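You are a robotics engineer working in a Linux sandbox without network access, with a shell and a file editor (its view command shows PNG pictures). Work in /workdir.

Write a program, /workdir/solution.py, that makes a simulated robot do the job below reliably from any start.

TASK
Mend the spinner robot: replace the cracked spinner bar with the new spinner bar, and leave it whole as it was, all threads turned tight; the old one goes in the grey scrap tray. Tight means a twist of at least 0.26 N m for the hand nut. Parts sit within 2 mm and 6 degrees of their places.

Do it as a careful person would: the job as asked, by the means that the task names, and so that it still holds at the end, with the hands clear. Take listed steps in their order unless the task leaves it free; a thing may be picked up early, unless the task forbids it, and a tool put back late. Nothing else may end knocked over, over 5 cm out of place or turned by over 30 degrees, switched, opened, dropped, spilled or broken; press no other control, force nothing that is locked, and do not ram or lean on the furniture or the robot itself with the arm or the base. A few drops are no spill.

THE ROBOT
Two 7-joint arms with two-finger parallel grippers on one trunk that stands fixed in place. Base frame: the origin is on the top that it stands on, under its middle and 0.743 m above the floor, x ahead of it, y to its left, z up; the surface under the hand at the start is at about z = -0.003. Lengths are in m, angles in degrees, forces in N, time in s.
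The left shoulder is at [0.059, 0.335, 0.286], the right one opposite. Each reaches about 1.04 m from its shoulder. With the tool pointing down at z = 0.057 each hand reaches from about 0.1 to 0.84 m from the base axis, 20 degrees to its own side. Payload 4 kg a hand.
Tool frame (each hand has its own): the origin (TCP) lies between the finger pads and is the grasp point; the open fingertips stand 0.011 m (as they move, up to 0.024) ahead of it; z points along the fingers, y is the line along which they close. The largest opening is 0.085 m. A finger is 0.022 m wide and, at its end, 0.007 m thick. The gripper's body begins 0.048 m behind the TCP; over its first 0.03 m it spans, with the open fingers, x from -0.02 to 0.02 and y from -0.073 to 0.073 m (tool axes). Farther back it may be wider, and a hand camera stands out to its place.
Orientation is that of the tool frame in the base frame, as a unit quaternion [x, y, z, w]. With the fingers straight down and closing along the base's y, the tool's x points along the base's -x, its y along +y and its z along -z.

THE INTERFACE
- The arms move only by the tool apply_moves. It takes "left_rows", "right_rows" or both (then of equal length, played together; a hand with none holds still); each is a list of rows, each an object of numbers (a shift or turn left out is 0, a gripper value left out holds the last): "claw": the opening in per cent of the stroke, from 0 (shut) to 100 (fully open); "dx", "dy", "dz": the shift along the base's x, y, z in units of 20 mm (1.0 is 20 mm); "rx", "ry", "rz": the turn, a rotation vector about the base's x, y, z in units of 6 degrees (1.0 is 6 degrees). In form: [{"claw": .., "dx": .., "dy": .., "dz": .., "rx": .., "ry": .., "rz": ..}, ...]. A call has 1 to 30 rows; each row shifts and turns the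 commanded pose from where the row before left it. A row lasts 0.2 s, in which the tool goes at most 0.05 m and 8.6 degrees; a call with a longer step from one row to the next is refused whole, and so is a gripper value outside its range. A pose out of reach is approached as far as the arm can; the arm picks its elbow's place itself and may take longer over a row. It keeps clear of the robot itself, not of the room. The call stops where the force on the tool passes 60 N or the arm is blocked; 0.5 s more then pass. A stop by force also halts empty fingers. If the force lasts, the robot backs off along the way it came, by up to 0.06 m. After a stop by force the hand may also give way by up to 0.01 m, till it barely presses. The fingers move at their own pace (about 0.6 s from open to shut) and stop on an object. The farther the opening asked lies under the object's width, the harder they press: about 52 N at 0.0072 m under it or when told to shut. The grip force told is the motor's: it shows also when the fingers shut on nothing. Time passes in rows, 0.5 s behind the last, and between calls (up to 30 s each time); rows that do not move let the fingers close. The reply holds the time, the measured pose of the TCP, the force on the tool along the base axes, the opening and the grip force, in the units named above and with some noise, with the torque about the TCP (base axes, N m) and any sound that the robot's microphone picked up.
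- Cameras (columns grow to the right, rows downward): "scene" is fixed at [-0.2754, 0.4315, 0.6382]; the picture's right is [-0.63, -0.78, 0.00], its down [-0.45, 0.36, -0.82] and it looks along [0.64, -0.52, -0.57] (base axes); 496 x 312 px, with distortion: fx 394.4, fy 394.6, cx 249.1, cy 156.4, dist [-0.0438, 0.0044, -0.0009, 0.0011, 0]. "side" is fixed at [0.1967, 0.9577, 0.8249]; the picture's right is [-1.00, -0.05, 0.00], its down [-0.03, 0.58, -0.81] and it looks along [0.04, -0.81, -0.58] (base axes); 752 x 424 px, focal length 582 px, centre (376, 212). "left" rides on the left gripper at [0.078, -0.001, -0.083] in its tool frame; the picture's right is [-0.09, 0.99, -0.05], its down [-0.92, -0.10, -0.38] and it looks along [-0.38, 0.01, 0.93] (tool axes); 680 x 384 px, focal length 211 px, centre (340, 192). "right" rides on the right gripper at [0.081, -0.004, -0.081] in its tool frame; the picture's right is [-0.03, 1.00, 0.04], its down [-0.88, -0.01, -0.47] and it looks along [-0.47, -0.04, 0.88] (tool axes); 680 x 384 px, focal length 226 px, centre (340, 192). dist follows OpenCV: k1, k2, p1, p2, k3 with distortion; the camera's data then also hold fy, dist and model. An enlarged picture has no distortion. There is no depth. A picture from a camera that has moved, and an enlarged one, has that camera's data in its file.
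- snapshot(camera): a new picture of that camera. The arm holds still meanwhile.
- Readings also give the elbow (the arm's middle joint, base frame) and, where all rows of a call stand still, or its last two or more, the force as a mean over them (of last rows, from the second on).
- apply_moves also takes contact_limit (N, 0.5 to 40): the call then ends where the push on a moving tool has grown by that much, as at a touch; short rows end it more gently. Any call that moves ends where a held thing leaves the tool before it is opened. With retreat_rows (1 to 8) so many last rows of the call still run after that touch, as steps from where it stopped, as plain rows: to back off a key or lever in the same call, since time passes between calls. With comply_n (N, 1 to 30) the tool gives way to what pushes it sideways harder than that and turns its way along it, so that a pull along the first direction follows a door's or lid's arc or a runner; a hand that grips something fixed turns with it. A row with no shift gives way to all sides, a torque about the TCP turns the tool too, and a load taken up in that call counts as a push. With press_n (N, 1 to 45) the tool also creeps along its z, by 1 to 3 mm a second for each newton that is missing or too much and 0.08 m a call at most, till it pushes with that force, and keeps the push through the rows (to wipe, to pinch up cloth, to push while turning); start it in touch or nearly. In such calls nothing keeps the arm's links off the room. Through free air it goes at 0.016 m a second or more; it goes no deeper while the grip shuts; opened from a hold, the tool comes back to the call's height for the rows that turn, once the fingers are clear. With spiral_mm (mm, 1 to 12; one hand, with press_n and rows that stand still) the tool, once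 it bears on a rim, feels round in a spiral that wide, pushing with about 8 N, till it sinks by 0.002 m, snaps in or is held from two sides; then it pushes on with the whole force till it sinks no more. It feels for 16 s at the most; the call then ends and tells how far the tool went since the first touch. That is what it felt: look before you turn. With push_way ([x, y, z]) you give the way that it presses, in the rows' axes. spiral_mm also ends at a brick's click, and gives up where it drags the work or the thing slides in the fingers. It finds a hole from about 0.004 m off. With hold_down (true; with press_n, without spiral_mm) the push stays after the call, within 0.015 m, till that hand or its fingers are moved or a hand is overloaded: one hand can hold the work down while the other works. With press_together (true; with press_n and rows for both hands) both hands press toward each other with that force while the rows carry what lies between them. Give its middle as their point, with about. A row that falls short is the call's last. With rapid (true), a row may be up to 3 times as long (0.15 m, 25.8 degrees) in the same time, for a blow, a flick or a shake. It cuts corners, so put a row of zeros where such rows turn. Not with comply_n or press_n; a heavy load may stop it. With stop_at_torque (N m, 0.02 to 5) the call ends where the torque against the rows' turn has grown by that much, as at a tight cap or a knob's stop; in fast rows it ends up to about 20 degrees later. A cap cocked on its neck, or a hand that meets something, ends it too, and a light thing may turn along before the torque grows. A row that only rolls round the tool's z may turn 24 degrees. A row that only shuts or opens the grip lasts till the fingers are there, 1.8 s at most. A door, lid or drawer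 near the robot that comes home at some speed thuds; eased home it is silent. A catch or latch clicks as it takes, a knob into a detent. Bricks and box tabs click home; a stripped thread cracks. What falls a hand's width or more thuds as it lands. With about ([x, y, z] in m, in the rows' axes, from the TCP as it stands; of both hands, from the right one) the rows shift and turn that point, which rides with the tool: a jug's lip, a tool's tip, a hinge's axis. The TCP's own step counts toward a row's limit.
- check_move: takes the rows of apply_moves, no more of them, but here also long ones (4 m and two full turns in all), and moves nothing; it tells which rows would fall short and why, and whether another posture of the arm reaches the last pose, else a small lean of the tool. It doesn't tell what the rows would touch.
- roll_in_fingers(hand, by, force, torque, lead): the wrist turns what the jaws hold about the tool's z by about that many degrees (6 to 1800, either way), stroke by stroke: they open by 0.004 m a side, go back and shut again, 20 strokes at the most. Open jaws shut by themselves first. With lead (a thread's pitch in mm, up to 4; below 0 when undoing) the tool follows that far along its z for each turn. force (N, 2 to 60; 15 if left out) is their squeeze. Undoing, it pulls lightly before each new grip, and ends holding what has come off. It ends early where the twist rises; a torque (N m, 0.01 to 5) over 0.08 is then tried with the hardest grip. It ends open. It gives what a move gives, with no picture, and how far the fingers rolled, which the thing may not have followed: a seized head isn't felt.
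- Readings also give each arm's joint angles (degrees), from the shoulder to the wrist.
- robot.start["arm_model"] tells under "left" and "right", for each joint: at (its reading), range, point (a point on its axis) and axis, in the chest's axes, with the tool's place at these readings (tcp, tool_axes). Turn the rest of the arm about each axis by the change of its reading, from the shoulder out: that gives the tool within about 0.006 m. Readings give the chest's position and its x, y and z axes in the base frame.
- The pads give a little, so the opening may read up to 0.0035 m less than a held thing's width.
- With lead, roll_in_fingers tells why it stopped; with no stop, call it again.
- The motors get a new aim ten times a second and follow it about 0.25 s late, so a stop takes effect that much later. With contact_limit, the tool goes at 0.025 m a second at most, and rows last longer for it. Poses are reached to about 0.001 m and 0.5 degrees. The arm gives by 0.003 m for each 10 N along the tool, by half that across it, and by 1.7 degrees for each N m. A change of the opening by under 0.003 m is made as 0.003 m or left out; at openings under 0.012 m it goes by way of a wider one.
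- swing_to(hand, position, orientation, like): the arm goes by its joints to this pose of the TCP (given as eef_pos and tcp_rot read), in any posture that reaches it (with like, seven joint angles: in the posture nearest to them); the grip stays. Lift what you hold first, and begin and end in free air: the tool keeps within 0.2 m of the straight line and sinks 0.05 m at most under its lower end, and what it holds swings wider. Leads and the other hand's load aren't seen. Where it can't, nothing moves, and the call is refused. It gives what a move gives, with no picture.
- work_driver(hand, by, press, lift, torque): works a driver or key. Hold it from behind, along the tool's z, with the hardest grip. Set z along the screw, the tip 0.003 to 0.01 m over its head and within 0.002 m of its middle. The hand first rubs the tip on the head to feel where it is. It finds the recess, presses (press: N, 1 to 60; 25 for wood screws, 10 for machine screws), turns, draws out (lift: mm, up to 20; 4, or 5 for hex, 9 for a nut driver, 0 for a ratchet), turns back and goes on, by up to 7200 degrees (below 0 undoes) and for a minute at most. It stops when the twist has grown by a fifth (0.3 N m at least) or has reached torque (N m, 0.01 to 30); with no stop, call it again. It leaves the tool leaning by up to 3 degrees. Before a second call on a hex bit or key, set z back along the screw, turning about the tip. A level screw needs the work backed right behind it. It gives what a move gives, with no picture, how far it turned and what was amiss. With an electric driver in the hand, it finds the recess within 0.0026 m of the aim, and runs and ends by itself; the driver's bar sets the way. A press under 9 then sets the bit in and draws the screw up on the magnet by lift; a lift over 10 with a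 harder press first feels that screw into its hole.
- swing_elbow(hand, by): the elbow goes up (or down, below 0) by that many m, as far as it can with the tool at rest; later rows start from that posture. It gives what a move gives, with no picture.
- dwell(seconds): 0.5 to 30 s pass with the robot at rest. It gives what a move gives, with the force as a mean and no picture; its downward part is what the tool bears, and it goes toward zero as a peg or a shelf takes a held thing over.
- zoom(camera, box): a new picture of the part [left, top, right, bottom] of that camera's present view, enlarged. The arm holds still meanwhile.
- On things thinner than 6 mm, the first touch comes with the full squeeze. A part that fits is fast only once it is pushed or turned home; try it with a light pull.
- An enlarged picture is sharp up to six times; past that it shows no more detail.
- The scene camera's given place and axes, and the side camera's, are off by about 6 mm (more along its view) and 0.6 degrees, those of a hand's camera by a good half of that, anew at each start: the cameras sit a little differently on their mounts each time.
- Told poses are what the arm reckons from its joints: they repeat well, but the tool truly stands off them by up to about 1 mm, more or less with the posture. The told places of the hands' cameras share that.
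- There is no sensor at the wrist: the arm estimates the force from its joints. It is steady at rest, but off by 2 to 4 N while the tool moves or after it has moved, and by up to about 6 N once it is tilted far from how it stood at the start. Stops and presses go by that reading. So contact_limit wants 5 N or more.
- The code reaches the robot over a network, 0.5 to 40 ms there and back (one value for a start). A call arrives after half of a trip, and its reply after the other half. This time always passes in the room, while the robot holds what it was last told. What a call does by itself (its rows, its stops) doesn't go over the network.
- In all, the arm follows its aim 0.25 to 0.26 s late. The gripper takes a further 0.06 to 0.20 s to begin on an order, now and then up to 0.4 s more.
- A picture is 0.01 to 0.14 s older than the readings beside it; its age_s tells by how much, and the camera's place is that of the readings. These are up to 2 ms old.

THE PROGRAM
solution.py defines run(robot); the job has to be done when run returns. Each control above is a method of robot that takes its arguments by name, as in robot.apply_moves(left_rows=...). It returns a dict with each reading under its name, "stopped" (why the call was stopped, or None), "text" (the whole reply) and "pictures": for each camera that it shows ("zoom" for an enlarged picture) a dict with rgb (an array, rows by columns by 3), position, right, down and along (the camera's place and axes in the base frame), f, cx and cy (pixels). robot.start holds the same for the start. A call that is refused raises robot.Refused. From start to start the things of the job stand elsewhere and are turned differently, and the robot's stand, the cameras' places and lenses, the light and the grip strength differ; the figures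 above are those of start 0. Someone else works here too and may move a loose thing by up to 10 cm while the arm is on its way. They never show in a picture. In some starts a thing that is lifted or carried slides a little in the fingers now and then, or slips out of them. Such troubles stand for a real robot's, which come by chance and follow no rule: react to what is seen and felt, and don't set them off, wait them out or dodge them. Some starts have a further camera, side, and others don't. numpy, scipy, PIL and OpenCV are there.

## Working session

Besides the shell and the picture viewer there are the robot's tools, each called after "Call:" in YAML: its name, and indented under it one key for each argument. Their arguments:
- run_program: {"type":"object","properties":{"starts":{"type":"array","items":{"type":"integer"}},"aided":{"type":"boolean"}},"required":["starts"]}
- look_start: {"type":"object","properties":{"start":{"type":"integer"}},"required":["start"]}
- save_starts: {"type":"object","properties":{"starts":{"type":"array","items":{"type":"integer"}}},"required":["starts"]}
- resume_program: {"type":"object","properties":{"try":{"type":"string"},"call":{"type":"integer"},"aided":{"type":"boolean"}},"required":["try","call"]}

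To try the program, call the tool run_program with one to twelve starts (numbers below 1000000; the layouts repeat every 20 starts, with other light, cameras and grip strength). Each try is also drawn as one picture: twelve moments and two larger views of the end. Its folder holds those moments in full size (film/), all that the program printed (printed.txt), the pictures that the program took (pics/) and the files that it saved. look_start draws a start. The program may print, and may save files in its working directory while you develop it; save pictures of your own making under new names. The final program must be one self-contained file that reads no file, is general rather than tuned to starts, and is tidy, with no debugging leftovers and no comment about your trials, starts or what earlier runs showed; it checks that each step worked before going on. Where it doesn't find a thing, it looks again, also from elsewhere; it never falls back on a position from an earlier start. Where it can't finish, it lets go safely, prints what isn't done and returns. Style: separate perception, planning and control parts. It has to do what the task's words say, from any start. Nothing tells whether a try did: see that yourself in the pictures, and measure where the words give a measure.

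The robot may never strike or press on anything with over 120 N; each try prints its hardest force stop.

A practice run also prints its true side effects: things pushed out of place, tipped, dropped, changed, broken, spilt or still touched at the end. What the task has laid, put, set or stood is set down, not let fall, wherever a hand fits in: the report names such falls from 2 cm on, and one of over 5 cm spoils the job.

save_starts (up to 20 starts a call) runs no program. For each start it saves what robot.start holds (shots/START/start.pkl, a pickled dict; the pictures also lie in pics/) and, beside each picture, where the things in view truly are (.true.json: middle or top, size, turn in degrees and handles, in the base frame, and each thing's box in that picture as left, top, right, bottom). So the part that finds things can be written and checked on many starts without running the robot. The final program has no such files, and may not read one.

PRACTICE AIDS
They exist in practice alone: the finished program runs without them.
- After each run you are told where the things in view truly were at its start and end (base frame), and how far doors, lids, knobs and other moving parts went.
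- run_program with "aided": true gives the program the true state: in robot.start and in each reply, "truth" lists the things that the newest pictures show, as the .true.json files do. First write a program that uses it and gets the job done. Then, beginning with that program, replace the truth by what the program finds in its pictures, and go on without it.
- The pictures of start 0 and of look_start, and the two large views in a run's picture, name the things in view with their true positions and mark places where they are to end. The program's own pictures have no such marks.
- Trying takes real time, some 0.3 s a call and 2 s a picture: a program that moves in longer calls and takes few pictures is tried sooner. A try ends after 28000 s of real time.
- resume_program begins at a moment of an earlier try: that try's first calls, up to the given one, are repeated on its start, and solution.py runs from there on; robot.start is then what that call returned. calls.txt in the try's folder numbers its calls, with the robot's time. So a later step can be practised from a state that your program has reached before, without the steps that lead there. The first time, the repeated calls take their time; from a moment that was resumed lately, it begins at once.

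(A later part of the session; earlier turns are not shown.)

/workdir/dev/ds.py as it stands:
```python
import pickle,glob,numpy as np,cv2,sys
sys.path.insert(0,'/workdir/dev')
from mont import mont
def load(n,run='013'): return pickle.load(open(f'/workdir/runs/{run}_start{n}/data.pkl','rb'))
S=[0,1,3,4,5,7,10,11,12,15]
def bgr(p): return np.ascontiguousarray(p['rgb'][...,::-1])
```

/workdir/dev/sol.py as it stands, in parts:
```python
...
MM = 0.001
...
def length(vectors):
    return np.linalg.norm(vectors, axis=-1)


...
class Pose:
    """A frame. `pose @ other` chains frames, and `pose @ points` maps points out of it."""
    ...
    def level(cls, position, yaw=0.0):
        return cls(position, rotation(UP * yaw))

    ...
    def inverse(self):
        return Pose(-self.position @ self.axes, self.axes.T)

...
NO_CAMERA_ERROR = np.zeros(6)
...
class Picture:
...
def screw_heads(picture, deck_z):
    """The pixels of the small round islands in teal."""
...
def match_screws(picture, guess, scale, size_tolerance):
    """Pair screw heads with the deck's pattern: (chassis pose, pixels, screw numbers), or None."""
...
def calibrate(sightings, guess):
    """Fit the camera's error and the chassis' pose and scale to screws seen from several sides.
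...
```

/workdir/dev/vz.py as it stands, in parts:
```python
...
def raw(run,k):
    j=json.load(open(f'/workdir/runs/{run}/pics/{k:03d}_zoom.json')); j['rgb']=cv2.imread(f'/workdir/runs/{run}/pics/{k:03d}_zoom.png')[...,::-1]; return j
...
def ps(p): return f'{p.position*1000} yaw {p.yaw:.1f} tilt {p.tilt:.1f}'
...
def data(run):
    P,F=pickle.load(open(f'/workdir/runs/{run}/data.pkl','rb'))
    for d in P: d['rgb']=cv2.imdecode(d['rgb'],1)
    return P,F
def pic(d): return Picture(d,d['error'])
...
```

Call:
run_program:
  starts: [700,721,742,763,784,805,826,847,868,889,910,931]

```text
start 700: the program ran to its end; ended at 778 s after 548 calls; force stops 0; side effects: none; picture: runs/036_start700/film.png
truly, at the start (base frame, m): spinner robot middle [0.357, 0.003, 0.055], turned -48.0 degrees; new spinner bar middle [0.223, 0.175, 0.011], turned -124.0 degrees; clamp collar middle [0.361, 0.006, 0.073], turned -48.0 degrees; hand nut middle [0.361, 0.006, 0.086], turned -48.0 degrees; shaft cap middle [0.361, 0.006, 0.104], turned -48.0 degrees; cracked spinner bar middle [0.361, 0.006, 0.063], turned -48.0 degrees; grey scrap tray top [0.362, -0.211, 0.009], turned 73.0 degrees; scrap tray middle [0.362, -0.211, 0.018], turned 73.0 degrees; spinner robot leaflet middle [0.614, -0.001, 0.129], turned -88.0 degrees; spinner work board middle [0.345, -0.017, 0.001], turned -95.0 degrees; grease tin middle [0.637, -0.481, 0.014], turned -69.0 degrees
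truly, at the end (base frame, m): spinner robot middle [0.359, 0.0, 0.055], turned -49.0 degrees; new spinner bar middle [0.362, 0.003, 0.063], turned -49.0 degrees; clamp collar middle [0.363, 0.003, 0.073], turned -53.0 degrees; hand nut middle [0.363, 0.003, 0.086], turned -27.0 degrees; shaft cap middle [0.363, 0.003, 0.104], turned 38.0 degrees; cracked spinner bar middle [0.364, -0.208, 0.017], turned -107.0 degrees; grey scrap tray top [0.363, -0.212, 0.009], turned 73.0 degrees; spinner work board middle [0.346, -0.017, 0.001], turned -95.0 degrees; spinner robot leaflet middle [0.614, -0.001, 0.129], turned -88.0 degrees; scrap tray middle [0.363, -0.212, 0.018], turned 73.0 degrees; grease tin middle [0.637, -0.481, 0.014], turned -69.0 degrees
Trying to put the hand nut back: the fingers did not close on the nut.
The spinner robot is mended.

start 721: the program ran to its end; ended at 666 s after 502 calls; force stops 0; side effects: none; picture: runs/036_start721/film.png
truly, at the start (base frame, m): 
truly, at the end (base frame, m): 
The spinner robot is mended.

start 742: the program ran to its end; ended at 837 s after 625 calls; force stops 0; side effects: none; picture: runs/036_start742/film.png
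truly, at the start (base frame, m): spinner robot middle [0.35, 0.022, 0.052], turned -94.0 degrees; new spinner bar middle [0.248, 0.187, 0.011], turned -89.0 degrees; clamp collar middle [0.355, 0.021, 0.07], turned -94.0 degrees; hand nut middle [0.355, 0.021, 0.082], turned -94.0 degrees; shaft cap middle [0.355, 0.021, 0.1], turned -94.0 degrees; cracked spinner bar middle [0.355, 0.021, 0.06], turned -94.0 degrees; grey scrap tray top [0.323, -0.166, 0.008], turned 84.0 degrees; spinner robot leaflet middle [0.572, -0.026, 0.127], turned -91.0 degrees; scrap tray middle [0.323, -0.166, 0.017], turned 84.0 degrees; insulating tape roll middle [0.631, 0.477, 0.004], turned -102.0 degrees; spinner work board middle [0.3, 0.028, -0.001], turned -98.0 degrees; masking tape roll middle [0.61, 0.603, 0.044], turned -136.0 degrees; grease tin middle [0.606, -0.45, 0.011], turned -50.0 degrees
truly, at the end (base frame, m): spinner robot middle [0.352, 0.021, 0.052], turned -101.0 degrees; new spinner bar middle [0.357, 0.02, 0.06], turned -101.0 degrees; clamp collar middle [0.357, 0.02, 0.07], turned -96.0 degrees; hand nut middle [0.357, 0.021, 0.082], turned -63.0 degrees; shaft cap middle [0.357, 0.021, 0.1], turned -9.0 degrees; cracked spinner bar middle [0.324, -0.165, 0.015], turned -97.0 degrees; grey scrap tray top [0.324, -0.168, 0.008], turned 84.0 degrees; spinner work board middle [0.302, 0.027, -0.001], turned -98.0 degrees; spinner robot leaflet middle [0.572, -0.026, 0.127], turned -91.0 degrees; scrap tray middle [0.324, -0.168, 0.017], turned 84.0 degrees; grease tin middle [0.606, -0.45, 0.011], turned -50.0 degrees
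Trying to fit the new bar: the fingers did not close on the new bar.
Trying to put the hand nut back: the left arm was stopped: stopped in row 4 (left hand): the held thing left the tool; the commanded pose is now the measured one.
The spinner robot is mended.

start 763: the program ran to its end; ended at 765 s after 581 calls; force stops 0; side effects: none; picture: runs/036_start763/film.png
truly, at the start (base frame, m): spinner robot middle [0.308, -0.055, 0.058], turned -69.0 degrees; new spinner bar middle [0.291, 0.209, 0.016], turned -3.0 degrees; clamp collar middle [0.313, -0.053, 0.077], turned -69.0 degrees; hand nut middle [0.313, -0.053, 0.09], turned -69.0 degrees; shaft cap middle [0.313, -0.053, 0.109], turned -69.0 degrees; cracked spinner bar middle [0.313, -0.053, 0.067], turned -69.0 degrees; grey scrap tray top [0.368, -0.281, 0.012], turned -96.0 degrees; scrap tray middle [0.368, -0.281, 0.022], turned -96.0 degrees; spinner robot leaflet middle [0.585, -0.099, 0.132], turned -93.0 degrees; spinner work board middle [0.311, -0.062, 0.004], turned -92.0 degrees; grease tin middle [0.57, -0.551, 0.018], turned -131.0 degrees
truly, at the end (base frame, m): spinner robot middle [0.308, -0.048, 0.058], turned -70.0 degrees; new spinner bar middle [0.312, -0.046, 0.067], turned -70.0 degrees; clamp collar middle [0.312, -0.046, 0.077], turned -79.0 degrees; hand nut middle [0.312, -0.046, 0.09], turned 52.0 degrees; shaft cap middle [0.312, -0.046, 0.109], turned 19.0 degrees; cracked spinner bar middle [0.369, -0.279, 0.02], turned -97.0 degrees; grey scrap tray top [0.368, -0.282, 0.012], turned -96.0 degrees; spinner work board middle [0.311, -0.063, 0.004], turned -92.0 degrees; spinner robot leaflet middle [0.585, -0.099, 0.132], turned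 -93.0 degrees; scrap tray middle [0.368, -0.282, 0.022], turned -96.0 degrees; battery charger middle [0.496, -0.735, 0.017], turned -96.0 degrees; grease tin middle [0.57, -0.551, 0.018], turned -131.0 degrees
Trying to put the cracked bar in the scrap tray: the left arm was stopped: stopped in row 7 (left hand): the held thing left the tool; the commanded pose is now the measured one.
The spinner robot is mended.

start 784: the program ran to its end; ended at 696 s after 545 calls; force stops 0; side effects: none; picture: runs/036_start784/film.png
truly, at the start (base frame, m): spinner robot middle [0.348, -0.047, 0.051], turned -117.0 degrees; new spinner bar middle [0.337, 0.209, 0.008], turned 145.0 degrees; clamp collar middle [0.353, -0.049, 0.07], turned -117.0 degrees; hand nut middle [0.353, -0.049, 0.083], turned -117.0 degrees; shaft cap middle [0.353, -0.049, 0.102], turned -117.0 degrees; cracked spinner bar middle [0.353, -0.049, 0.06], turned -117.0 degrees; grey scrap tray top [0.387, -0.245, 0.004], turned 97.0 degrees; scrap tray middle [0.387, -0.245, 0.013], turned 97.0 degrees; spinner robot leaflet middle [0.627, -0.116, 0.124], turned -89.0 degrees; spinner work board middle [0.337, -0.043, -0.005], turned -94.0 degrees; insulating tape roll middle [0.65, 0.369, 0.001], turned -100.0 degrees
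truly, at the end (base frame, m): spinner robot middle [0.35, -0.05, 0.051], turned -119.0 degrees; new spinner bar middle [0.355, -0.052, 0.06], turned 61.0 degrees; clamp collar middle [0.354, -0.052, 0.069], turned -111.0 degrees; hand nut middle [0.354, -0.052, 0.083], turned 93.0 degrees; shaft cap middle [0.354, -0.052, 0.102], turned -32.0 degrees; cracked spinner bar middle [0.389, -0.243, 0.012], turned -83.0 degrees; grey scrap tray top [0.388, -0.246, 0.004], turned 97.0 degrees; spinner work board middle [0.338, -0.044, -0.005], turned -94.0 degrees; scrap tray middle [0.388, -0.246, 0.013], turned 97.0 degrees; spinner robot leaflet middle [0.627, -0.116, 0.124], turned -89.0 degrees; battery charger middle [0.631, -0.733, 0.027], turned -53.0 degrees; grease tin middle [0.684, -0.557, 0.009], turned -122.0 degrees
The spinner robot is mended.

start 805: the program ran to its end; ended at 715 s after 519 calls; force stops 0; side effects: none; picture: runs/036_start805/film.png
truly, at the start (base frame, m): spinner robot middle [0.264, 0.0, 0.054], turned -78.0 degrees; new spinner bar middle [0.183, 0.199, 0.012], turned 58.0 degrees; clamp collar middle [0.269, 0.001, 0.072], turned -78.0 degrees; hand nut middle [0.269, 0.001, 0.085], turned -78.0 degrees; shaft cap middle [0.269, 0.001, 0.103], turned -78.0 degrees; cracked spinner bar middle [0.269, 0.001, 0.062], turned -78.0 degrees; grey scrap tray top [0.353, -0.214, 0.008], turned 101.0 degrees; spinner robot leaflet middle [0.578, 0.006, 0.128], turned -91.0 degrees; scrap tray middle [0.353, -0.214, 0.017], turned 101.0 degrees; spinner work board middle [0.303, -0.009, 0.0], turned -88.0 degrees
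truly, at the end (base frame, m): spinner robot middle [0.264, -0.002, 0.054], turned -78.0 degrees; new spinner bar middle [0.269, -0.001, 0.062], turned 102.0 degrees; clamp collar middle [0.268, -0.001, 0.072], turned -114.0 degrees; hand nut middle [0.269, -0.001, 0.085], turned -67.0 degrees; shaft cap middle [0.269, -0.001, 0.103], turned -138.0 degrees; cracked spinner bar middle [0.354, -0.213, 0.016], turned -79.0 degrees; grey scrap tray top [0.353, -0.215, 0.008], turned 101.0 degrees; spinner work board middle [0.303, -0.01, 0.0], turned -88.0 degrees; scrap tray middle [0.353, -0.215, 0.017], turned 101.0 degrees; spinner robot leaflet middle [0.578, 0.006, 0.128], turned -91.0 degrees
Trying to put the collar back: the fingers did not close on the collar.
The spinner robot is mended.

start 826: the program ran to its end; ended at 763 s after 551 calls; force stops 0; side effects: none; picture: runs/036_start826/film.png
truly, at the start (base frame, m): spinner robot middle [0.29, -0.096, 0.057], turned -78.0 degrees; new spinner bar middle [0.21, 0.114, 0.015], turned -163.0 degrees; clamp collar middle [0.295, -0.095, 0.076], turned -78.0 degrees; hand nut middle [0.295, -0.095, 0.089], turned -78.0 degrees; shaft cap middle [0.295, -0.095, 0.108], turned -78.0 degrees; cracked spinner bar middle [0.295, -0.095, 0.066], turned -78.0 degrees; grey scrap tray top [0.382, -0.279, 0.011], turned -83.0 degrees; spinner robot leaflet middle [0.598, -0.149, 0.131], turned -86.0 degrees; scrap tray middle [0.382, -0.279, 0.02], turned -83.0 degrees; grease tin middle [0.647, -0.503, 0.016], turned 72.0 degrees; spinner work board middle [0.305, -0.08, 0.002], turned -88.0 degrees
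truly, at the end (base frame, m): spinner robot middle [0.291, -0.099, 0.057], turned -79.0 degrees; new spinner bar middle [0.295, -0.098, 0.066], turned 99.0 degrees; clamp collar middle [0.295, -0.099, 0.076], turned -92.0 degrees; hand nut middle [0.295, -0.098, 0.089], turned -177.0 degrees; shaft cap middle [0.295, -0.098, 0.108], turned -19.0 degrees; cracked spinner bar middle [0.385, -0.276, 0.019], turned -82.0 degrees; grey scrap tray top [0.383, -0.28, 0.011], turned -83.0 degrees; spinner work board middle [0.306, -0.081, 0.002], turned -88.0 degrees; scrap tray middle [0.383, -0.28, 0.02], turned -83.0 degrees; spinner robot leaflet middle [0.598, -0.149, 0.131], turned -86.0 degrees; grease tin middle [0.647, -0.503, 0.016], turned 72.0 degrees
The spinner robot is mended.

start 847: the program ran to its end; ended at 743 s after 563 calls; force stops 0; side effects: none; picture: runs/036_start847/film.png
truly, at the start (base frame, m): spinner robot middle [0.355, 0.142, 0.057], turned -92.0 degrees; new spinner bar middle [0.364, 0.377, 0.015], turned 178.0 degrees; clamp collar middle [0.36, 0.141, 0.075], turned -92.0 degrees; hand nut middle [0.36, 0.141, 0.088], turned -92.0 degrees; shaft cap middle [0.36, 0.141, 0.106], turned -92.0 degrees; cracked spinner bar middle [0.36, 0.141, 0.065], turned -92.0 degrees; grey scrap tray top [0.352, -0.11, 0.012], turned 83.0 degrees; spinner robot leaflet middle [0.6, 0.025, 0.131], turned -89.0 degrees; scrap tray middle [0.352, -0.11, 0.021], turned 83.0 degrees; spinner work board middle [0.32, 0.114, 0.003], turned -97.0 degrees; insulating tape roll middle [0.673, 0.486, 0.008], turned -43.0 degrees; masking tape roll middle [0.599, 0.628, 0.01], turned -132.0 degrees
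truly, at the end (base frame, m): spinner robot middle [0.357, 0.139, 0.057], turned -94.0 degrees; new spinner bar middle [0.362, 0.138, 0.065], turned 86.0 degrees; clamp collar middle [0.362, 0.138, 0.075], turned -97.0 degrees; hand nut middle [0.362, 0.139, 0.088], turned -161.0 degrees; shaft cap middle [0.362, 0.139, 0.106], turned -178.0 degrees; cracked spinner bar middle [0.354, -0.11, 0.019], turned -97.0 degrees; grey scrap tray top [0.353, -0.11, 0.012], turned 83.0 degrees; spinner work board middle [0.321, 0.113, 0.003], turned -97.0 degrees; spinner robot leaflet middle [0.6, 0.025, 0.131], turned -89.0 degrees; scrap tray middle [0.353, -0.11, 0.021], turned 83.0 degrees; battery charger middle [0.549, -0.561, 0.017], turned -105.0 degrees; grease tin middle [0.619, -0.442, 0.016], turned -77.0 degrees
Trying to push the cap home: the fingers did not close on the cap.
The spinner robot is mended.

start 868: the program ran to its end; ended at 758 s after 540 calls; force stops 0; side effects: none; picture: runs/036_start868/film.png
truly, at the start (base frame, m): spinner robot middle [0.368, 0.029, 0.055], turned -89.0 degrees; new spinner bar middle [0.355, 0.206, 0.013], turned -126.0 degrees; clamp collar middle [0.373, 0.029, 0.073], turned -89.0 degrees; hand nut middle [0.373, 0.029, 0.086], turned -89.0 degrees; shaft cap middle [0.373, 0.029, 0.105], turned -89.0 degrees; cracked spinner bar middle [0.373, 0.029, 0.064], turned -89.0 degrees; grey scrap tray top [0.383, -0.176, 0.009], turned 79.0 degrees; spinner robot leaflet middle [0.61, -0.086, 0.129], turned -92.0 degrees; scrap tray middle [0.383, -0.176, 0.018], turned 79.0 degrees; spinner work board middle [0.346, 0.015, 0.001], turned -88.0 degrees
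truly, at the end (base frame, m): spinner robot middle [0.372, 0.028, 0.055], turned -91.0 degrees; new spinner bar middle [0.376, 0.028, 0.064], turned -91.0 degrees; clamp collar middle [0.376, 0.028, 0.073], turned -91.0 degrees; hand nut middle [0.376, 0.028, 0.086], turned -19.0 degrees; shaft cap middle [0.376, 0.028, 0.105], turned -2.0 degrees; cracked spinner bar middle [0.386, -0.174, 0.017], turned -101.0 degrees; grey scrap tray top [0.384, -0.177, 0.009], turned 79.0 degrees; spinner work board middle [0.347, 0.015, 0.001], turned -88.0 degrees; spinner robot leaflet middle [0.61, -0.086, 0.129], turned -92.0 degrees; scrap tray middle [0.384, -0.177, 0.018], turned 79.0 degrees; grease tin middle [0.653, -0.485, 0.014], turned -92.0 degrees
The spinner robot is mended.

start 889: the program ran to its end; ended at 731 s after 562 calls; force stops 0; side effects: none; picture: runs/036_start889/film.png
truly, at the start (base frame, m): spinner robot middle [0.373, -0.004, 0.051], turned -86.0 degrees; new spinner bar middle [0.233, 0.202, 0.008], turned 13.0 degrees; clamp collar middle [0.378, -0.004, 0.07], turned -86.0 degrees; hand nut middle [0.378, -0.004, 0.083], turned -86.0 degrees; shaft cap middle [0.378, -0.004, 0.102], turned -86.0 degrees; cracked spinner bar middle [0.378, -0.004, 0.06], turned -86.0 degrees; grey scrap tray top [0.396, -0.237, 0.004], turned -98.0 degrees; spinner robot leaflet middle [0.622, 0.014, 0.124], turned -89.0 degrees; scrap tray middle [0.396, -0.237, 0.014], turned -98.0 degrees; spinner work board middle [0.352, -0.03, -0.004], turned -92.0 degrees; insulating tape roll middle [0.647, 0.474, 0.023], turned -61.0 degrees
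truly, at the end (base frame, m): spinner robot middle [0.374, -0.008, 0.051], turned -88.0 degrees; new spinner bar middle [0.379, -0.007, 0.06], turned -88.0 degrees; clamp collar middle [0.379, -0.007, 0.07], turned -86.0 degrees; hand nut middle [0.379, -0.008, 0.083], turned -174.0 degrees; shaft cap middle [0.379, -0.008, 0.102], turned -28.0 degrees; cracked spinner bar middle [0.397, -0.236, 0.012], turned -98.0 degrees; grey scrap tray top [0.397, -0.237, 0.004], turned -98.0 degrees; spinner work board middle [0.353, -0.03, -0.004], turned -92.0 degrees; spinner robot leaflet middle [0.622, 0.014, 0.124], turned -89.0 degrees; scrap tray middle [0.397, -0.237, 0.014], turned -98.0 degrees; grease tin middle [0.629, -0.523, 0.01], turned -62.0 degrees
The spinner robot is mended.

start 910: the program ran to its end; ended at 748 s after 579 calls; force stops 0; side effects: none; picture: runs/036_start910/film.png
truly, at the start (base frame, m): spinner robot middle [0.383, 0.224, 0.049], turned -107.0 degrees; new spinner bar middle [0.265, 0.25, 0.009], turned -91.0 degrees; clamp collar middle [0.387, 0.223, 0.066], turned -107.0 degrees; hand nut middle [0.387, 0.223, 0.079], turned -107.0 degrees; shaft cap middle [0.387, 0.223, 0.096], turned -107.0 degrees; cracked spinner bar middle [0.387, 0.223, 0.057], turned -107.0 degrees; grey scrap tray top [0.396, -0.042, 0.006], turned 78.0 degrees; scrap tray middle [0.396, -0.042, 0.015], turned 78.0 degrees; spinner work board middle [0.348, 0.144, -0.002], turned -90.0 degrees; spinner robot leaflet middle [0.592, 0.14, 0.126], turned -91.0 degrees; masking tape roll middle [0.589, 0.701, 0.005], turned -142.0 degrees; insulating tape roll middle [0.673, 0.636, 0.003], turned -82.0 degrees
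truly, at the end (base frame, m): spinner robot middle [0.383, 0.225, 0.049], turned -112.0 degrees; new spinner bar middle [0.388, 0.223, 0.057], turned -112.0 degrees; clamp collar middle [0.388, 0.223, 0.066], turned -105.0 degrees; hand nut middle [0.388, 0.223, 0.079], turned 135.0 degrees; shaft cap middle [0.388, 0.223, 0.096], turned -171.0 degrees; cracked spinner bar middle [0.398, -0.041, 0.013], turned -103.0 degrees; grey scrap tray top [0.397, -0.043, 0.006], turned 78.0 degrees; spinner work board middle [0.35, 0.144, -0.002], turned -90.0 degrees; spinner robot leaflet middle [0.592, 0.14, 0.126], turned -91.0 degrees; scrap tray middle [0.397, -0.043, 0.015], turned 78.0 degrees
The spinner robot is mended.

start 931: the program ran to its end; ended at 250 s after 158 calls; force stops 0; side effects: none; picture: runs/036_start931/film.png
truly, at the start (base frame, m): spinner robot middle [0.369, 0.106, 0.053], turned -78.0 degrees; new spinner bar middle [0.307, 0.32, 0.012], turned 47.0 degrees; clamp collar middle [0.373, 0.107, 0.072], turned -78.0 degrees; hand nut middle [0.373, 0.107, 0.084], turned -78.0 degrees; shaft cap middle [0.373, 0.107, 0.102], turned -78.0 degrees; cracked spinner bar middle [0.373, 0.107, 0.062], turned -78.0 degrees; grey scrap tray top [0.399, -0.102, 0.009], turned 79.0 degrees; scrap tray middle [0.399, -0.102, 0.018], turned 79.0 degrees; spinner robot leaflet middle [0.612, 0.074, 0.129], turned -99.0 degrees; spinner work board middle [0.357, 0.094, 0.0], turned -94.0 degrees; insulating tape roll middle [0.702, 0.619, 0.006], turned -64.0 degrees
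truly, at the end (base frame, m): spinner robot middle [0.37, 0.12, 0.053], turned -77.0 degrees; new spinner bar middle [0.307, 0.322, 0.012], turned 47.0 degrees; clamp collar middle [0.374, 0.121, 0.072], turned -77.0 degrees; hand nut middle [0.374, 0.121, 0.084], turned -77.0 degrees; shaft cap middle [0.325, 0.12, 0.051], turned 91.0 degrees; cracked spinner bar middle [0.374, 0.121, 0.062], turned -77.0 degrees; grey scrap tray top [0.4, -0.101, 0.009], turned 79.0 degrees; spinner work board middle [0.358, 0.095, 0.0], turned -94.0 degrees; spinner robot leaflet middle [0.612, 0.074, 0.129], turned -99.0 degrees; scrap tray middle [0.4, -0.101, 0.018], turned 79.0 degrees; grease tin middle [0.587, -0.425, 0.015], turned -113.0 degrees
Trying to pull off the cap: the chassis comes along with the cap.
Trying to pull off the cap: the fingers did not close on the cap.
Trying to pull off the cap: the fingers did not close on the cap.
Trying to pull off the cap: the fingers did not close on the cap.
Trying to pull off the cap: the fingers did not close on the cap.
Trying to pull off the cap: the fingers did not close on the cap.
Not done: pull off the cap; undo the hand nut; lift off the collar; put the cracked bar in the scrap tray; fit the new bar; put the collar back; put the hand nut back; turn the hand nut tight; see that the hand nut is down; push the cap home.
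```

View /workdir/runs/036_start931/film.png

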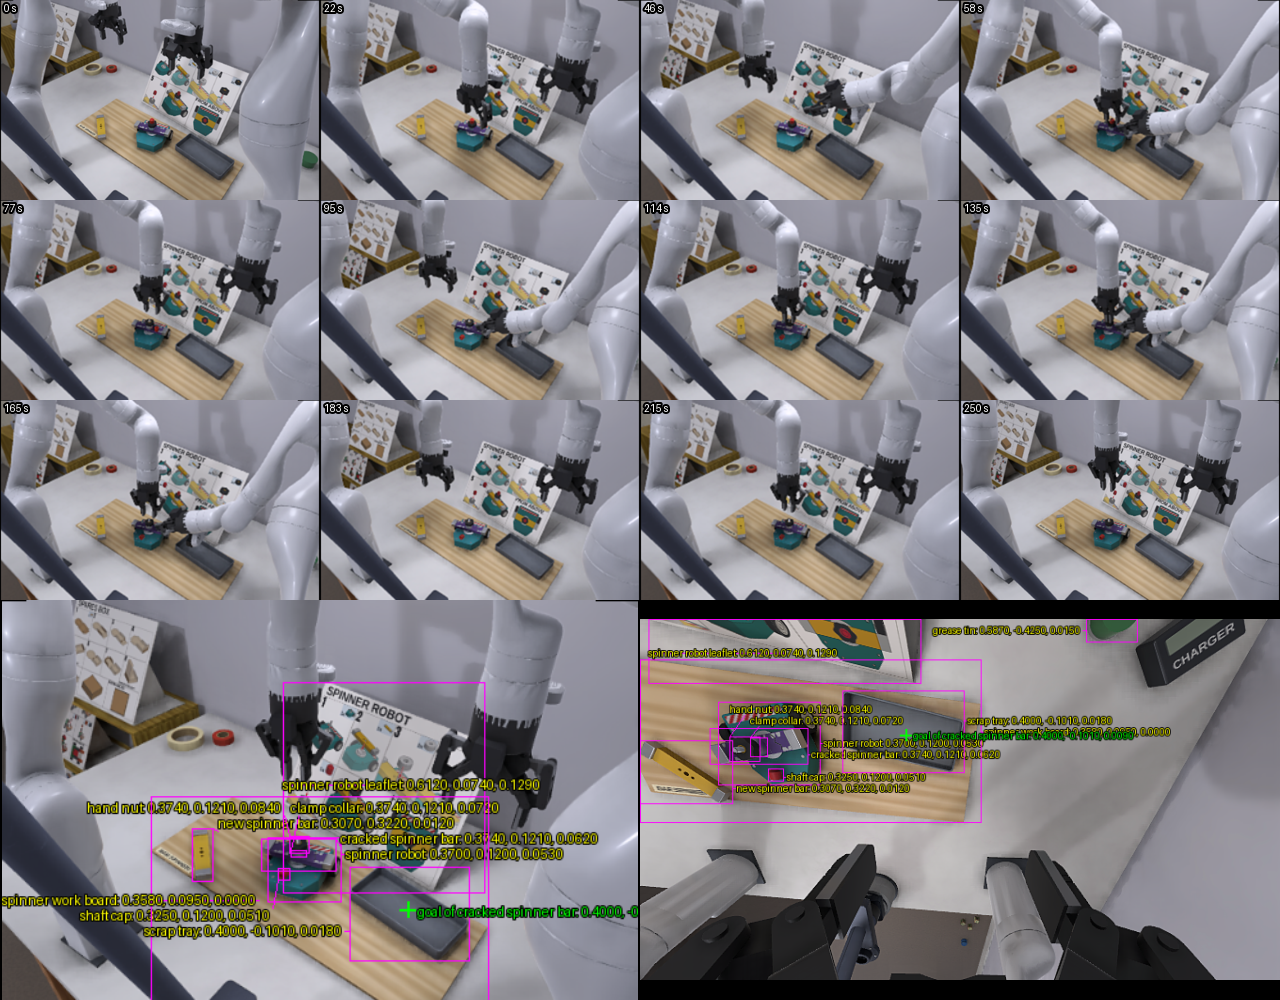

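```bash
cd /workdir; sed -n 1,75p runs/036_start931/calls.txt | cut -c1-260; ls runs/036_start931/pics | head -60
```

```text
1 9.0 s swing_to
2 16.1 s swing_to
3 17.0 s apply_moves
4 17.0 s snapshot
5 18.2 s apply_moves
6 19.9 s apply_moves
7 20.8 s apply_moves
8 20.8 s zoom
9 22.4 s apply_moves
10 22.4 s zoom
11 24.2 s apply_moves
12 24.2 s zoom
13 25.9 s apply_moves
14 25.9 s zoom
15 27.7 s apply_moves
16 27.7 s zoom
17 29.4 s apply_moves
18 29.4 s zoom
19 31.2 s apply_moves
20 31.2 s zoom
21 32.6 s apply_moves
22 38.1 s apply_moves
23 38.1 s snapshot
24 41.6 s apply_moves
25 46.3 s swing_to
26 46.3 s zoom
27 47.9 s apply_moves
28 50.1 s apply_moves
29 51.3 s apply_moves
30 52.6 s apply_moves
31 54.3 s apply_moves
32 54.3 s zoom
33 55.8 s apply_moves
34 57.3 s apply_moves
35 58.2 s apply_moves
36 59.8 s apply_moves
37 62.1 s apply_moves
38 63.4 s apply_moves
39 64.3 s apply_moves
40 65.6 s apply_moves
41 67.2 s apply_moves
42 71.4 s swing_to
43 72.7 s apply_moves
44 72.7 s zoom
45 74.1 s apply_moves
46 75.4 s apply_moves
47 76.3 s apply_moves
48 77.4 s apply_moves
49 79.1 s apply_moves
50 83.9 s swing_to
51 83.9 s zoom
52 85.4 s apply_moves
53 86.7 s apply_moves
54 88.2 s apply_moves
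55 89.6 s apply_moves
56 92.5 s apply_moves
57 93.8 s apply_moves
58 95.1 s apply_moves
59 96.8 s apply_moves
60 96.8 s zoom
61 98.3 s apply_moves
62 99.8 s apply_moves
63 100.7 s apply_moves
64 102.1 s apply_moves
65 103.4 s apply_moves
66 104.3 s apply_moves
67 105.6 s apply_moves
68 107.1 s apply_moves
69 111.4 s swing_to
70 112.7 s apply_moves
71 113.8 s apply_moves
72 115.3 s apply_moves
73 117.0 s apply_moves
74 121.8 s swing_to
75 121.8 s zoom
000_left.json
000_left.png
000_right.json
000_right.png
000_scene.json
000_scene.png
000_side.json
000_side.png
006_left.json
006_left.png
010_zoom.json
010_zoom.png
013_zoom.json
013_zoom.png
015_zoom.json
015_zoom.png
017_zoom.json
017_zoom.png
020_zoom.json
020_zoom.png
022_zoom.json
022_zoom.png
024_zoom.json
024_zoom.png
028_left.json
028_left.png
032_zoom.json
032_zoom.png
039_zoom.json
039_zoom.png
054_zoom.json
054_zoom.png
063_zoom.json
063_zoom.png
074_zoom.json
074_zoom.png
093_zoom.json
093_zoom.png
100_zoom.json
100_zoom.png
118_zoom.json
118_zoom.png
124_zoom.json
124_zoom.png
142_zoom.json
142_zoom.png
149_zoom.json
149_zoom.png
166_zoom.json
166_zoom.png
173_zoom.json
173_zoom.png
```

View /workdir/runs/036_start721/film.png

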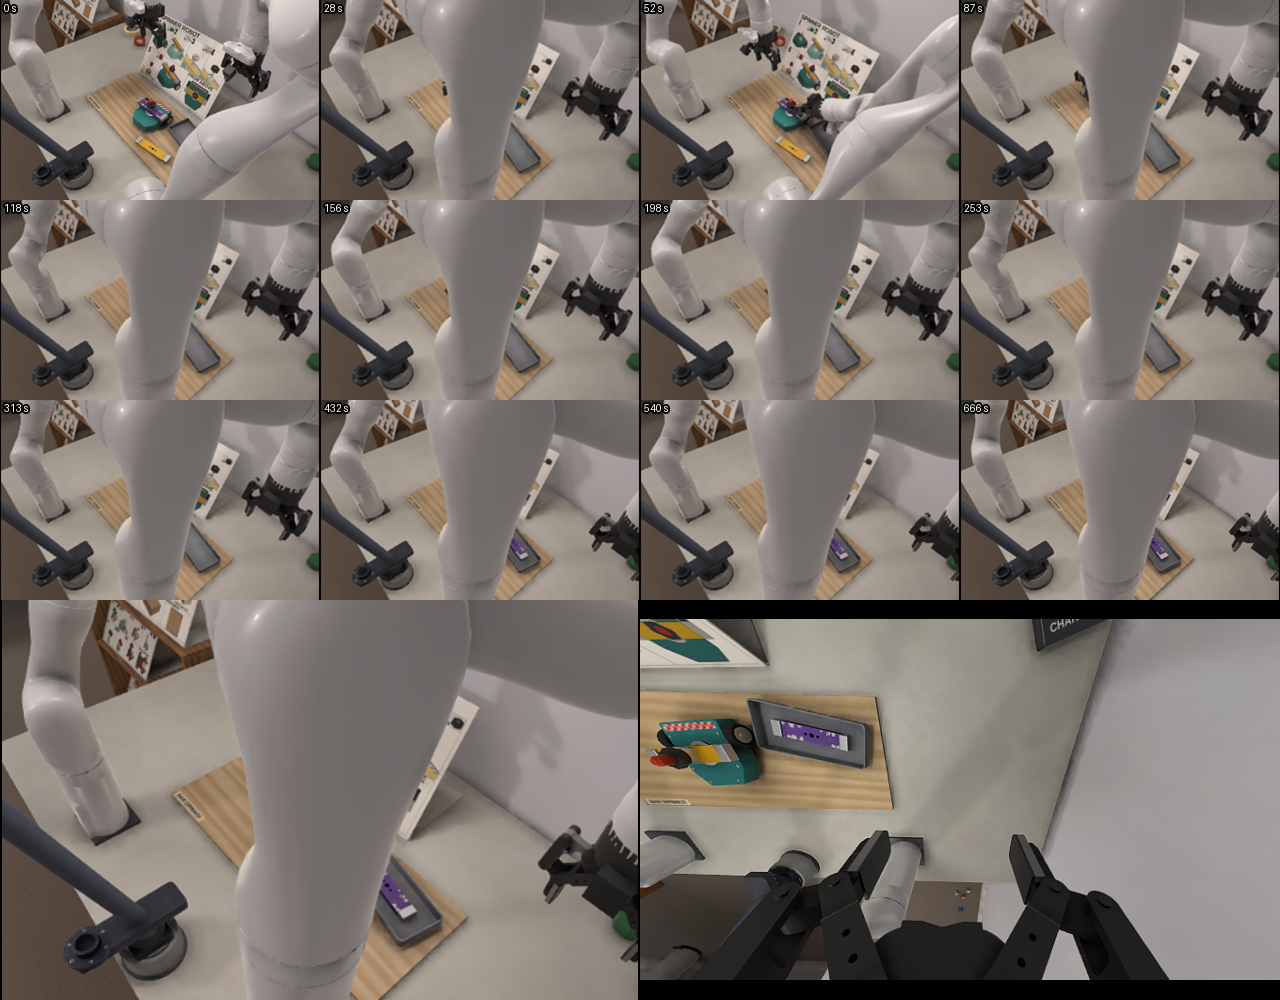

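```bash
cd /workdir && python3 -c "
import cv2,numpy as np
I=[cv2.imread(f'runs/036_start931/pics/{n}_zoom.png') for n in ('039','054','063','074')]
print([i.shape for i in I])
I=[cv2.resize(i,(680,384)) for i in I]
cv2.imwrite('/tmp/a.png',np.vstack([np.hstack(I[:2]),np.hstack(I[2:])]))"; cat dev/vz.py | head -40; cat runs/036_start931/pics/054_zoom.json
```

```text
[(384, 680, 3), (384, 680, 3), (384, 680, 3), (384, 680, 3)]
import sys; sys.path.insert(0,'/workdir/dev')
from ds import *
from sol import *
import json
np.set_printoptions(precision=2,suppress=True,linewidth=200)
def raw(run,k):
    j=json.load(open(f'/workdir/runs/{run}/pics/{k:03d}_zoom.json')); j['rgb']=cv2.imread(f'/workdir/runs/{run}/pics/{k:03d}_zoom.png')[...,::-1]; return j
def overlay(pic,part,pose,crop=True,W=660,reach=0.8*MM):
    im=np.clip(pic.rgb[...,::-1]**0.7*200,0,255).astype(np.uint8)
    pts,px,nm,clear=match_edges(pic,part,pose,reach); u=pic.camera.project(pose@pts)
    c=(u.max(0)+u.min(0))/2; h=(u.max(0)-u.min(0)).max()*0.62; k=W/2/h
    M=np.array([[k,0,W/2-k*c[0]],[0,k,W/2-k*c[1]]]); im=cv2.warpAffine(im,M,(W,W),flags=cv2.INTER_CUBIC)
    for a,b,cl in zip(u,px,clear):
        cv2.circle(im,tuple(np.round((M@[*a,1])*16).astype(int)),24,(0,255,0),-1,cv2.LINE_AA,4)
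        if cl: cv2.circle(im,tuple(np.round((M@[*b,1])*16).astype(int)),14,(255,0,255),-1,cv2.LINE_AA,4)
    return im
def ps(p): return f'{p.position*1000} yaw {p.yaw:.1f} tilt {p.tilt:.1f}'
import pickle
def data(run):
    P,F=pickle.load(open(f'/workdir/runs/{run}/data.pkl','rb'))
    for d in P: d['rgb']=cv2.imdecode(d['rgb'],1)
    return P,F
def pic(d): return Picture(d,d['error'])
def screwview(d):
    p=pic(d); ch=Pose(*d['chassis']); im=d['rgb'][...,::-1].copy()
    for u in p.camera.project(ch@(DECK_SCREWS*d['scale'])): cv2.circle(im,tuple(np.int32(u)),12,(0,255,0),1)
    for u in screw_heads(p,ch.z): cv2.circle(im,tuple(np.int32(u)),3,(0,0,255),-1)
    cv2.putText(im,str(d['n']),(5,20),0,0.7,(0,0,255),2)
    return im
def sheet(ims,cols,path='/tmp/a.png',w=None):
    if w: ims=[cv2.resize(i,(w,int(w*i.shape[0]/i.shape[1])),interpolation=cv2.INTER_AREA) for i in ims]
    H=max(i.shape[0] for i in ims); W=max(i.shape[1] for i in ims); rows=-(-len(ims)//cols)
    o=np.zeros((H*rows,W*cols,3),np.uint8)
    for k,i in enumerate(ims): o[k//cols*H:k//cols*H+i.shape[0],k%cols*W:k%cols*W+i.shape[1]]=i
    cv2.imwrite(path,o)
{"position": [0.4541, 0.1169, 0.24], "right": [0.224, -0.9745, -0.013], "down": [-0.8961, -0.2112, 0.3905], "along": [-0.3833, -0.0757, -0.9206], "f": 474.5, "cx": 358.1, "cy": 203.1, "age_s": 0.098}
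```

View /tmp/a.png

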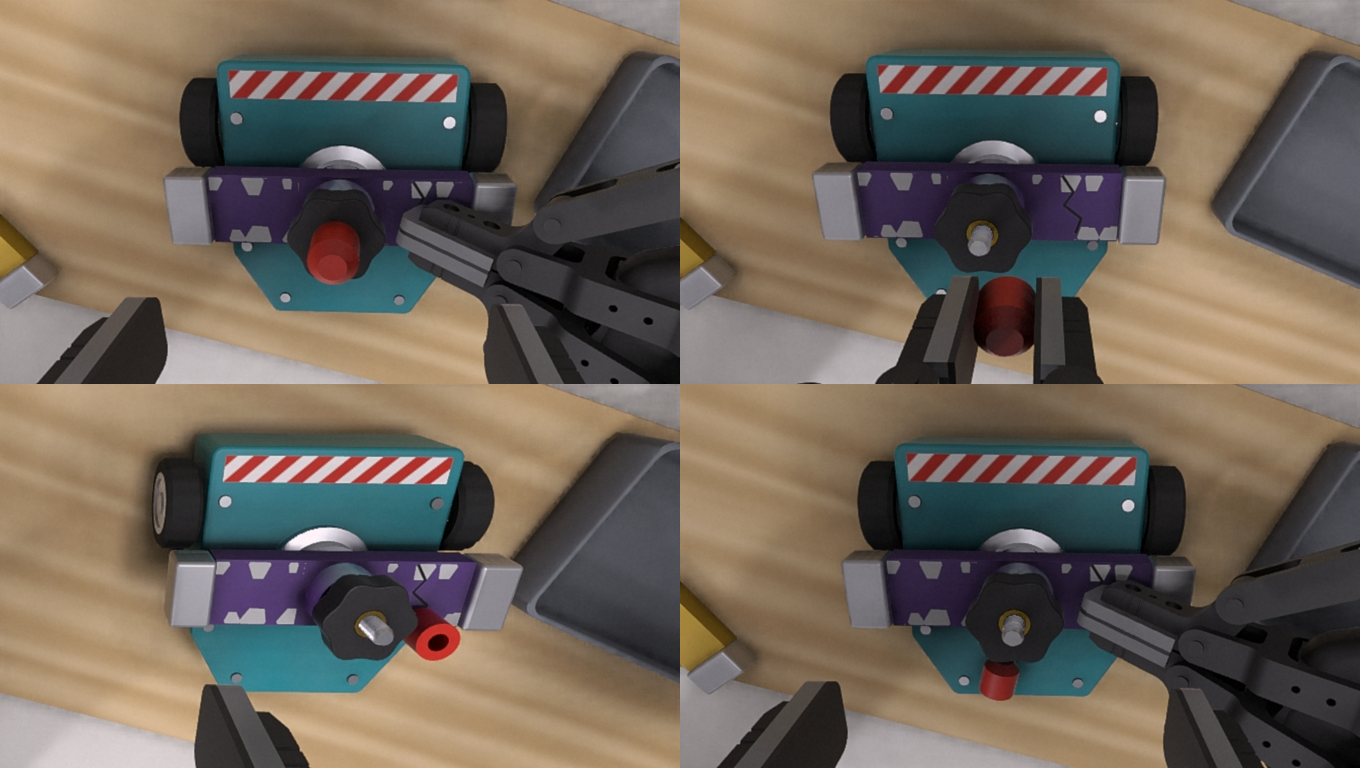

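```bash
cd /workdir && cat > /tmp/t.py <<'E'
import sys; sys.path.insert(0,'/workdir/dev')
from vz import *
r='036_start931'
g=Pose.level((0.373,0.107,0.046),-78)
S=[]
for k in (10,13,15,17,20,22,24):
    p=Picture(raw(r,k),NO_CAMERA_ERROR); m=match_screws(p,g,1.0,0.16); S.append((p.told_camera,*m[1:]))
err,ch,sc,mis=calibrate(S,g); print(err,ps(ch),sc,mis)
for k in (32,39,54,63,74):
    p=Picture(raw(r,k),err); m=match_screws(p,ch,sc,0.02); print(k,len(screw_heads(p,ch.z)),m and (ps(m[0]),m[2]))
E
python3 /tmp/t.py; grep -c "did not close" runs/02[3489]_*/printed.txt | grep -v ":0"; for s in 700 805 847; do ls runs/036_start$s/pics | grep -E "left.png|right.png" | tr '\n' ' '; echo; done
```

```text
[ 2.86  2.68 -4.96  0.22 -0.25 -0.  ] [373.38 107.25  43.43] yaw -78.0 tilt 0.0 0.9926318879137024 0.16463513096333315
32 4 ('[373.52 107.36  43.43] yaw -78.0 tilt 0.0', array([1, 0, 5, 4]))
39 4 ('[373.81 106.98  43.43] yaw -78.0 tilt 0.0', array([1, 0, 5, 4]))
54 2 ('[373.52 119.08  43.43] yaw -77.6 tilt 0.0', array([1, 0]))
63 4 ('[373.43 119.04  43.43] yaw -77.6 tilt 0.0', array([1, 0, 5, 4]))
74 4 ('[373.58 119.34  43.43] yaw -77.6 tilt 0.0', array([1, 0, 5, 4]))
runs/023_start23/printed.txt:1
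runs/023_start4/printed.txt:1
runs/023_start6/printed.txt:1
runs/024_start141/printed.txt:1
000_left.png 000_right.png 006_left.png 028_left.png 273_left.png 285_left.png 
000_left.png 000_right.png 006_left.png 027_left.png 252_left.png 264_left.png 
000_left.png 000_right.png 006_left.png 029_left.png 276_left.png 288_left.png 
```

```bash
cd /workdir && cat > dev/sights.py <<'E'
# all logged chassis sightings: screws matched vs. apparent move
import sys,glob; sys.path.insert(0,'/workdir/dev')
from vz import *
from multiprocessing import Pool
def one(r):
    run=r.split('/')[-2]; P,F=data(run); out=[]
    for d in P:
        if 'sight_chassis' in d['who']:
            ch=Pose(*d['chassis']); p=pic(d); m=match_screws(p,ch,d['scale'],0.02); n=len(screw_heads(p,ch.z))
            mv=m and ch.inverse@m[0]
            out.append((run,d['n'],d['who'],n,len(m[2]) if m else 0,float(length(mv.position)/MM) if m else -1,mv.yaw if m else 0))
    return out
runs=[r for r in sorted(glob.glob('/workdir/runs/0[23]*/data.pkl')) if r.split('/')[-2]>='022']
with Pool(4) as pool: A=sum(pool.map(one,runs),[])
print(len(A))
for a in A:
    if a[4]<4 and (a[5]>5 or abs(a[6])>8) or a[4]==0: print(a[0],a[1],a[2][19:],'heads',a[3],'hits',a[4],'%.1f mm %.1f deg'%a[5:])
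E
python3 dev/sights.py | head -90
```

```text
4535
023_start22 514 draw_off_shaft<fetch heads 4 hits 2 15.8 mm 90.1 deg
023_start22 526 draw_off_shaft<fetch heads 4 hits 2 16.0 mm 90.2 deg
023_start22 538 draw_off_shaft<fetch heads 4 hits 2 16.1 mm 90.1 deg
023_start23 367 go_over_chassis<sight_nut heads 3 hits 3 5.1 mm 2.0 deg
023_start25 506 draw_off_shaft<fetch heads 5 hits 2 21.7 mm -16.5 deg
023_start25 518 draw_off_shaft<fetch heads 5 hits 2 20.8 mm -16.5 deg
023_start25 530 draw_off_shaft<fetch heads 5 hits 2 21.5 mm -16.5 deg
024_start267 335 go_over_chassis<sight_nut heads 3 hits 3 6.9 mm 1.4 deg
024_start309 350 go_over_chassis<sight_nut heads 2 hits 2 7.0 mm 0.2 deg
030_start454 335 go_over_chassis<sight_nut heads 3 hits 3 11.8 mm 2.8 deg
```

```bash
cd /workdir && cat dev/x3.py; for d in runs/025_*; do echo $d; head -8 $d/printed.txt | cut -c1-150; done; for d in runs/02[34]_*; do echo -n "$d: "; grep -E "\] chassis|grip<pull_cap|move<pull_cap" $d/log.txt | awk '/grip<pull_cap/{f=1; print last; next} /\] chassis/{last=$0; if(f){print; exit}}' | sed -E 's/.*chassis (True|False) //; s/ l\[.*//' | tr '\n' '>' ; echo; done
```

```text
_KEYS={0: 0.185, 2: 0.222, 3: 0.071, 5: 0.214, 7: 0.349, 8: 0.197}

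_PLAN={0:[('off','cap',0),('over','new bar',0)],2:[('off','nut',0),('up','cap',0)],3:[('off','collar',0),('up','nut',0)],
       5:[('off','cracked bar',0),('up','collar',0)],7:[('off','cracked bar',0.05),('over','cap',0)],8:[]}
_run2=run
def run(robot):
    k=min(_KEYS,key=lambda k:abs(_KEYS[k]-robot.start['left_eef_pos'][1])); plan=_PLAN[k]
    def drop(job,when):
        for p in plan:
            if job.held and p[:2]==(when,job.held.name):
                plan.remove(p); a=job.arm; print('DROP',p)
                a.move(a.hand.at_height(job.safe_z) if when=='up' else a.hand.shifted(UP*p[2]))
                a.set_gap(a.gap+0.006); a.play(rows_for(count=3)); a.set_gap(0); raise Failure('dropped')
    d,f,m,c=Repair.draw_off_shaft,Repair.put_on_shaft,Repair.measure_held,Repair.choose_arm
    def draw_off_shaft(s): d(s); drop(s,'off')
    def put_on_shaft(s): drop(s,'up'); s.putting=True; f(s); s.putting=False
    def measure_held(s):
        m(s)
        if getattr(s,'putting',0): drop(s,'over')
    def choose_arm(s,part):
        if k!=8: return c(s,part)
        l,s.left=s.left,s.right
        s.arm=s.right; s.left=l
        if s.arm.camera_error is NO_CAMERA_ERROR: s.calibrate_camera(s.chassis)
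        return s.easiest(part,grasps(part,GRASP_LEANS))
    Repair.draw_off_shaft,Repair.put_on_shaft,Repair.measure_held,Repair.choose_arm=draw_off_shaft,put_on_shaft,measure_held,choose_arm
    _run2(robot)
runs/025_start0
DROP ('off', 'cap', 0)
Trying to pull off the cap: dropped.
DROP ('over', 'new bar', 0)
Trying to fit the new bar: dropped.
Trying to push the cap home: the fingers did not close on the cap.
The spinner robot is mended.
runs/025_start2
DROP ('off', 'nut', 0)
Trying to undo the hand nut: dropped.
Trying to undo the hand nut: the nut does not come loose.
Trying to undo the hand nut: the nut does not come loose.
Trying to undo the hand nut: the nut does not come loose.
Not done: undo the hand nut; lift off the collar; put the cracked bar in the scrap tray; fit the new bar; put the collar back; put the hand nut back; 
runs/025_start3
DROP ('off', 'collar', 0)
Trying to lift off the collar: dropped.
DROP ('up', 'nut', 0)
Trying to put the hand nut back: dropped.
The spinner robot is mended.
runs/025_start5
DROP ('off', 'cracked bar', 0)
Trying to put the cracked bar in the scrap tray: dropped.
DROP ('up', 'collar', 0)
Trying to put the collar back: dropped.
The spinner robot is mended.
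runs/025_start7
DROP ('off', 'cracked bar', 0.05)
Trying to put the cracked bar in the scrap tray: dropped.
Trying to put the collar back: the fingers did not close on the collar.
DROP ('over', 'cap', 0)
Trying to push the cap home: dropped.
The spinner robot is mended.
runs/025_start8
The spinner robot is mended.
runs/023_start17: [366.5 -27.2  45.8] y-76.9>[366.3 -27.2  45.8] y-76.9>
runs/023_start18: [311.  -26.9  48.2] y-70.1>[310.2 -25.8  48.2] y-70.1>
runs/023_start19: [317.7  71.1  44.2] y-124.3>[317.7  71.6  44.2] y-124.4>
runs/023_start22: [356.3  21.8  42. ] y-93.7>[356.  22.  42.] y-93.7>
runs/023_start23: [311.8 -53.5  48.9] y-68.9>[311.9 -53.   48.9] y-68.8>
runs/023_start25: [269.1   1.7  44.2] y-77.5>[268.6   2.   44.2] y-77.5>
runs/023_start29: [377.4  -3.6  41.2] y-85.8>[377.3  -3.2  41.2] y-85.8>
runs/023_start4: [352.7 -49.3  40.2] y-117.2>[352.7 -49.1  40.2] y-117.3>
runs/023_start6: [294.8 -94.6  47.6] y-78.2>[293.9 -92.9  47.6] y-78.2>
runs/023_start8: [373.2  28.7  45.1] y-88.6>[372.8  31.3  45.1] y-88.5>
runs/024_start120: [362.1   7.   45.6] y-48.0>[361.7   7.3  45.6] y-47.9>
runs/024_start141: [348.5  25.9  43.4] y-84.1>[348.5  26.2  43.4] y-84.1>
runs/024_start162: [355.3  21.6  42.7] y-93.7>[354.7  22.4  42.7] y-93.7>
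runs/024_start183: [312.4 -52.   48.6] y-68.7>[312.1 -51.9  48.6] y-68.6>
runs/024_start204: [352.8 -49.5  39.8] y-117.1>[352.6 -49.3  39.8] y-117.2>
runs/024_start225: [269.9   0.7  44.1] y-77.5>[269.6   1.1  44.1] y-77.5>
runs/024_start246: [294.9 -94.8  47.8] y-78.2>[294.7 -94.7  47.8] y-78.1>
runs/024_start267: [360.6 141.7  46.3] y-91.5>[360.8 142.6  46.3] y-91.3>
runs/024_start288: [374.4  29.1  44.7] y-88.6>[374.2  30.8  44.7] y-88.3>
runs/024_start309: [378.5  -3.7  40.3] y-85.7>[378.3  -3.3  40.3] y-85.6>
runs/024_start330: [388.  223.7  39.6] y-107.1>[388.4 224.7  39.6] y-107.0>
runs/024_start351: [373.7 108.   43.6] y-78.0>[373.9 108.7  43.6] y-77.8>
```

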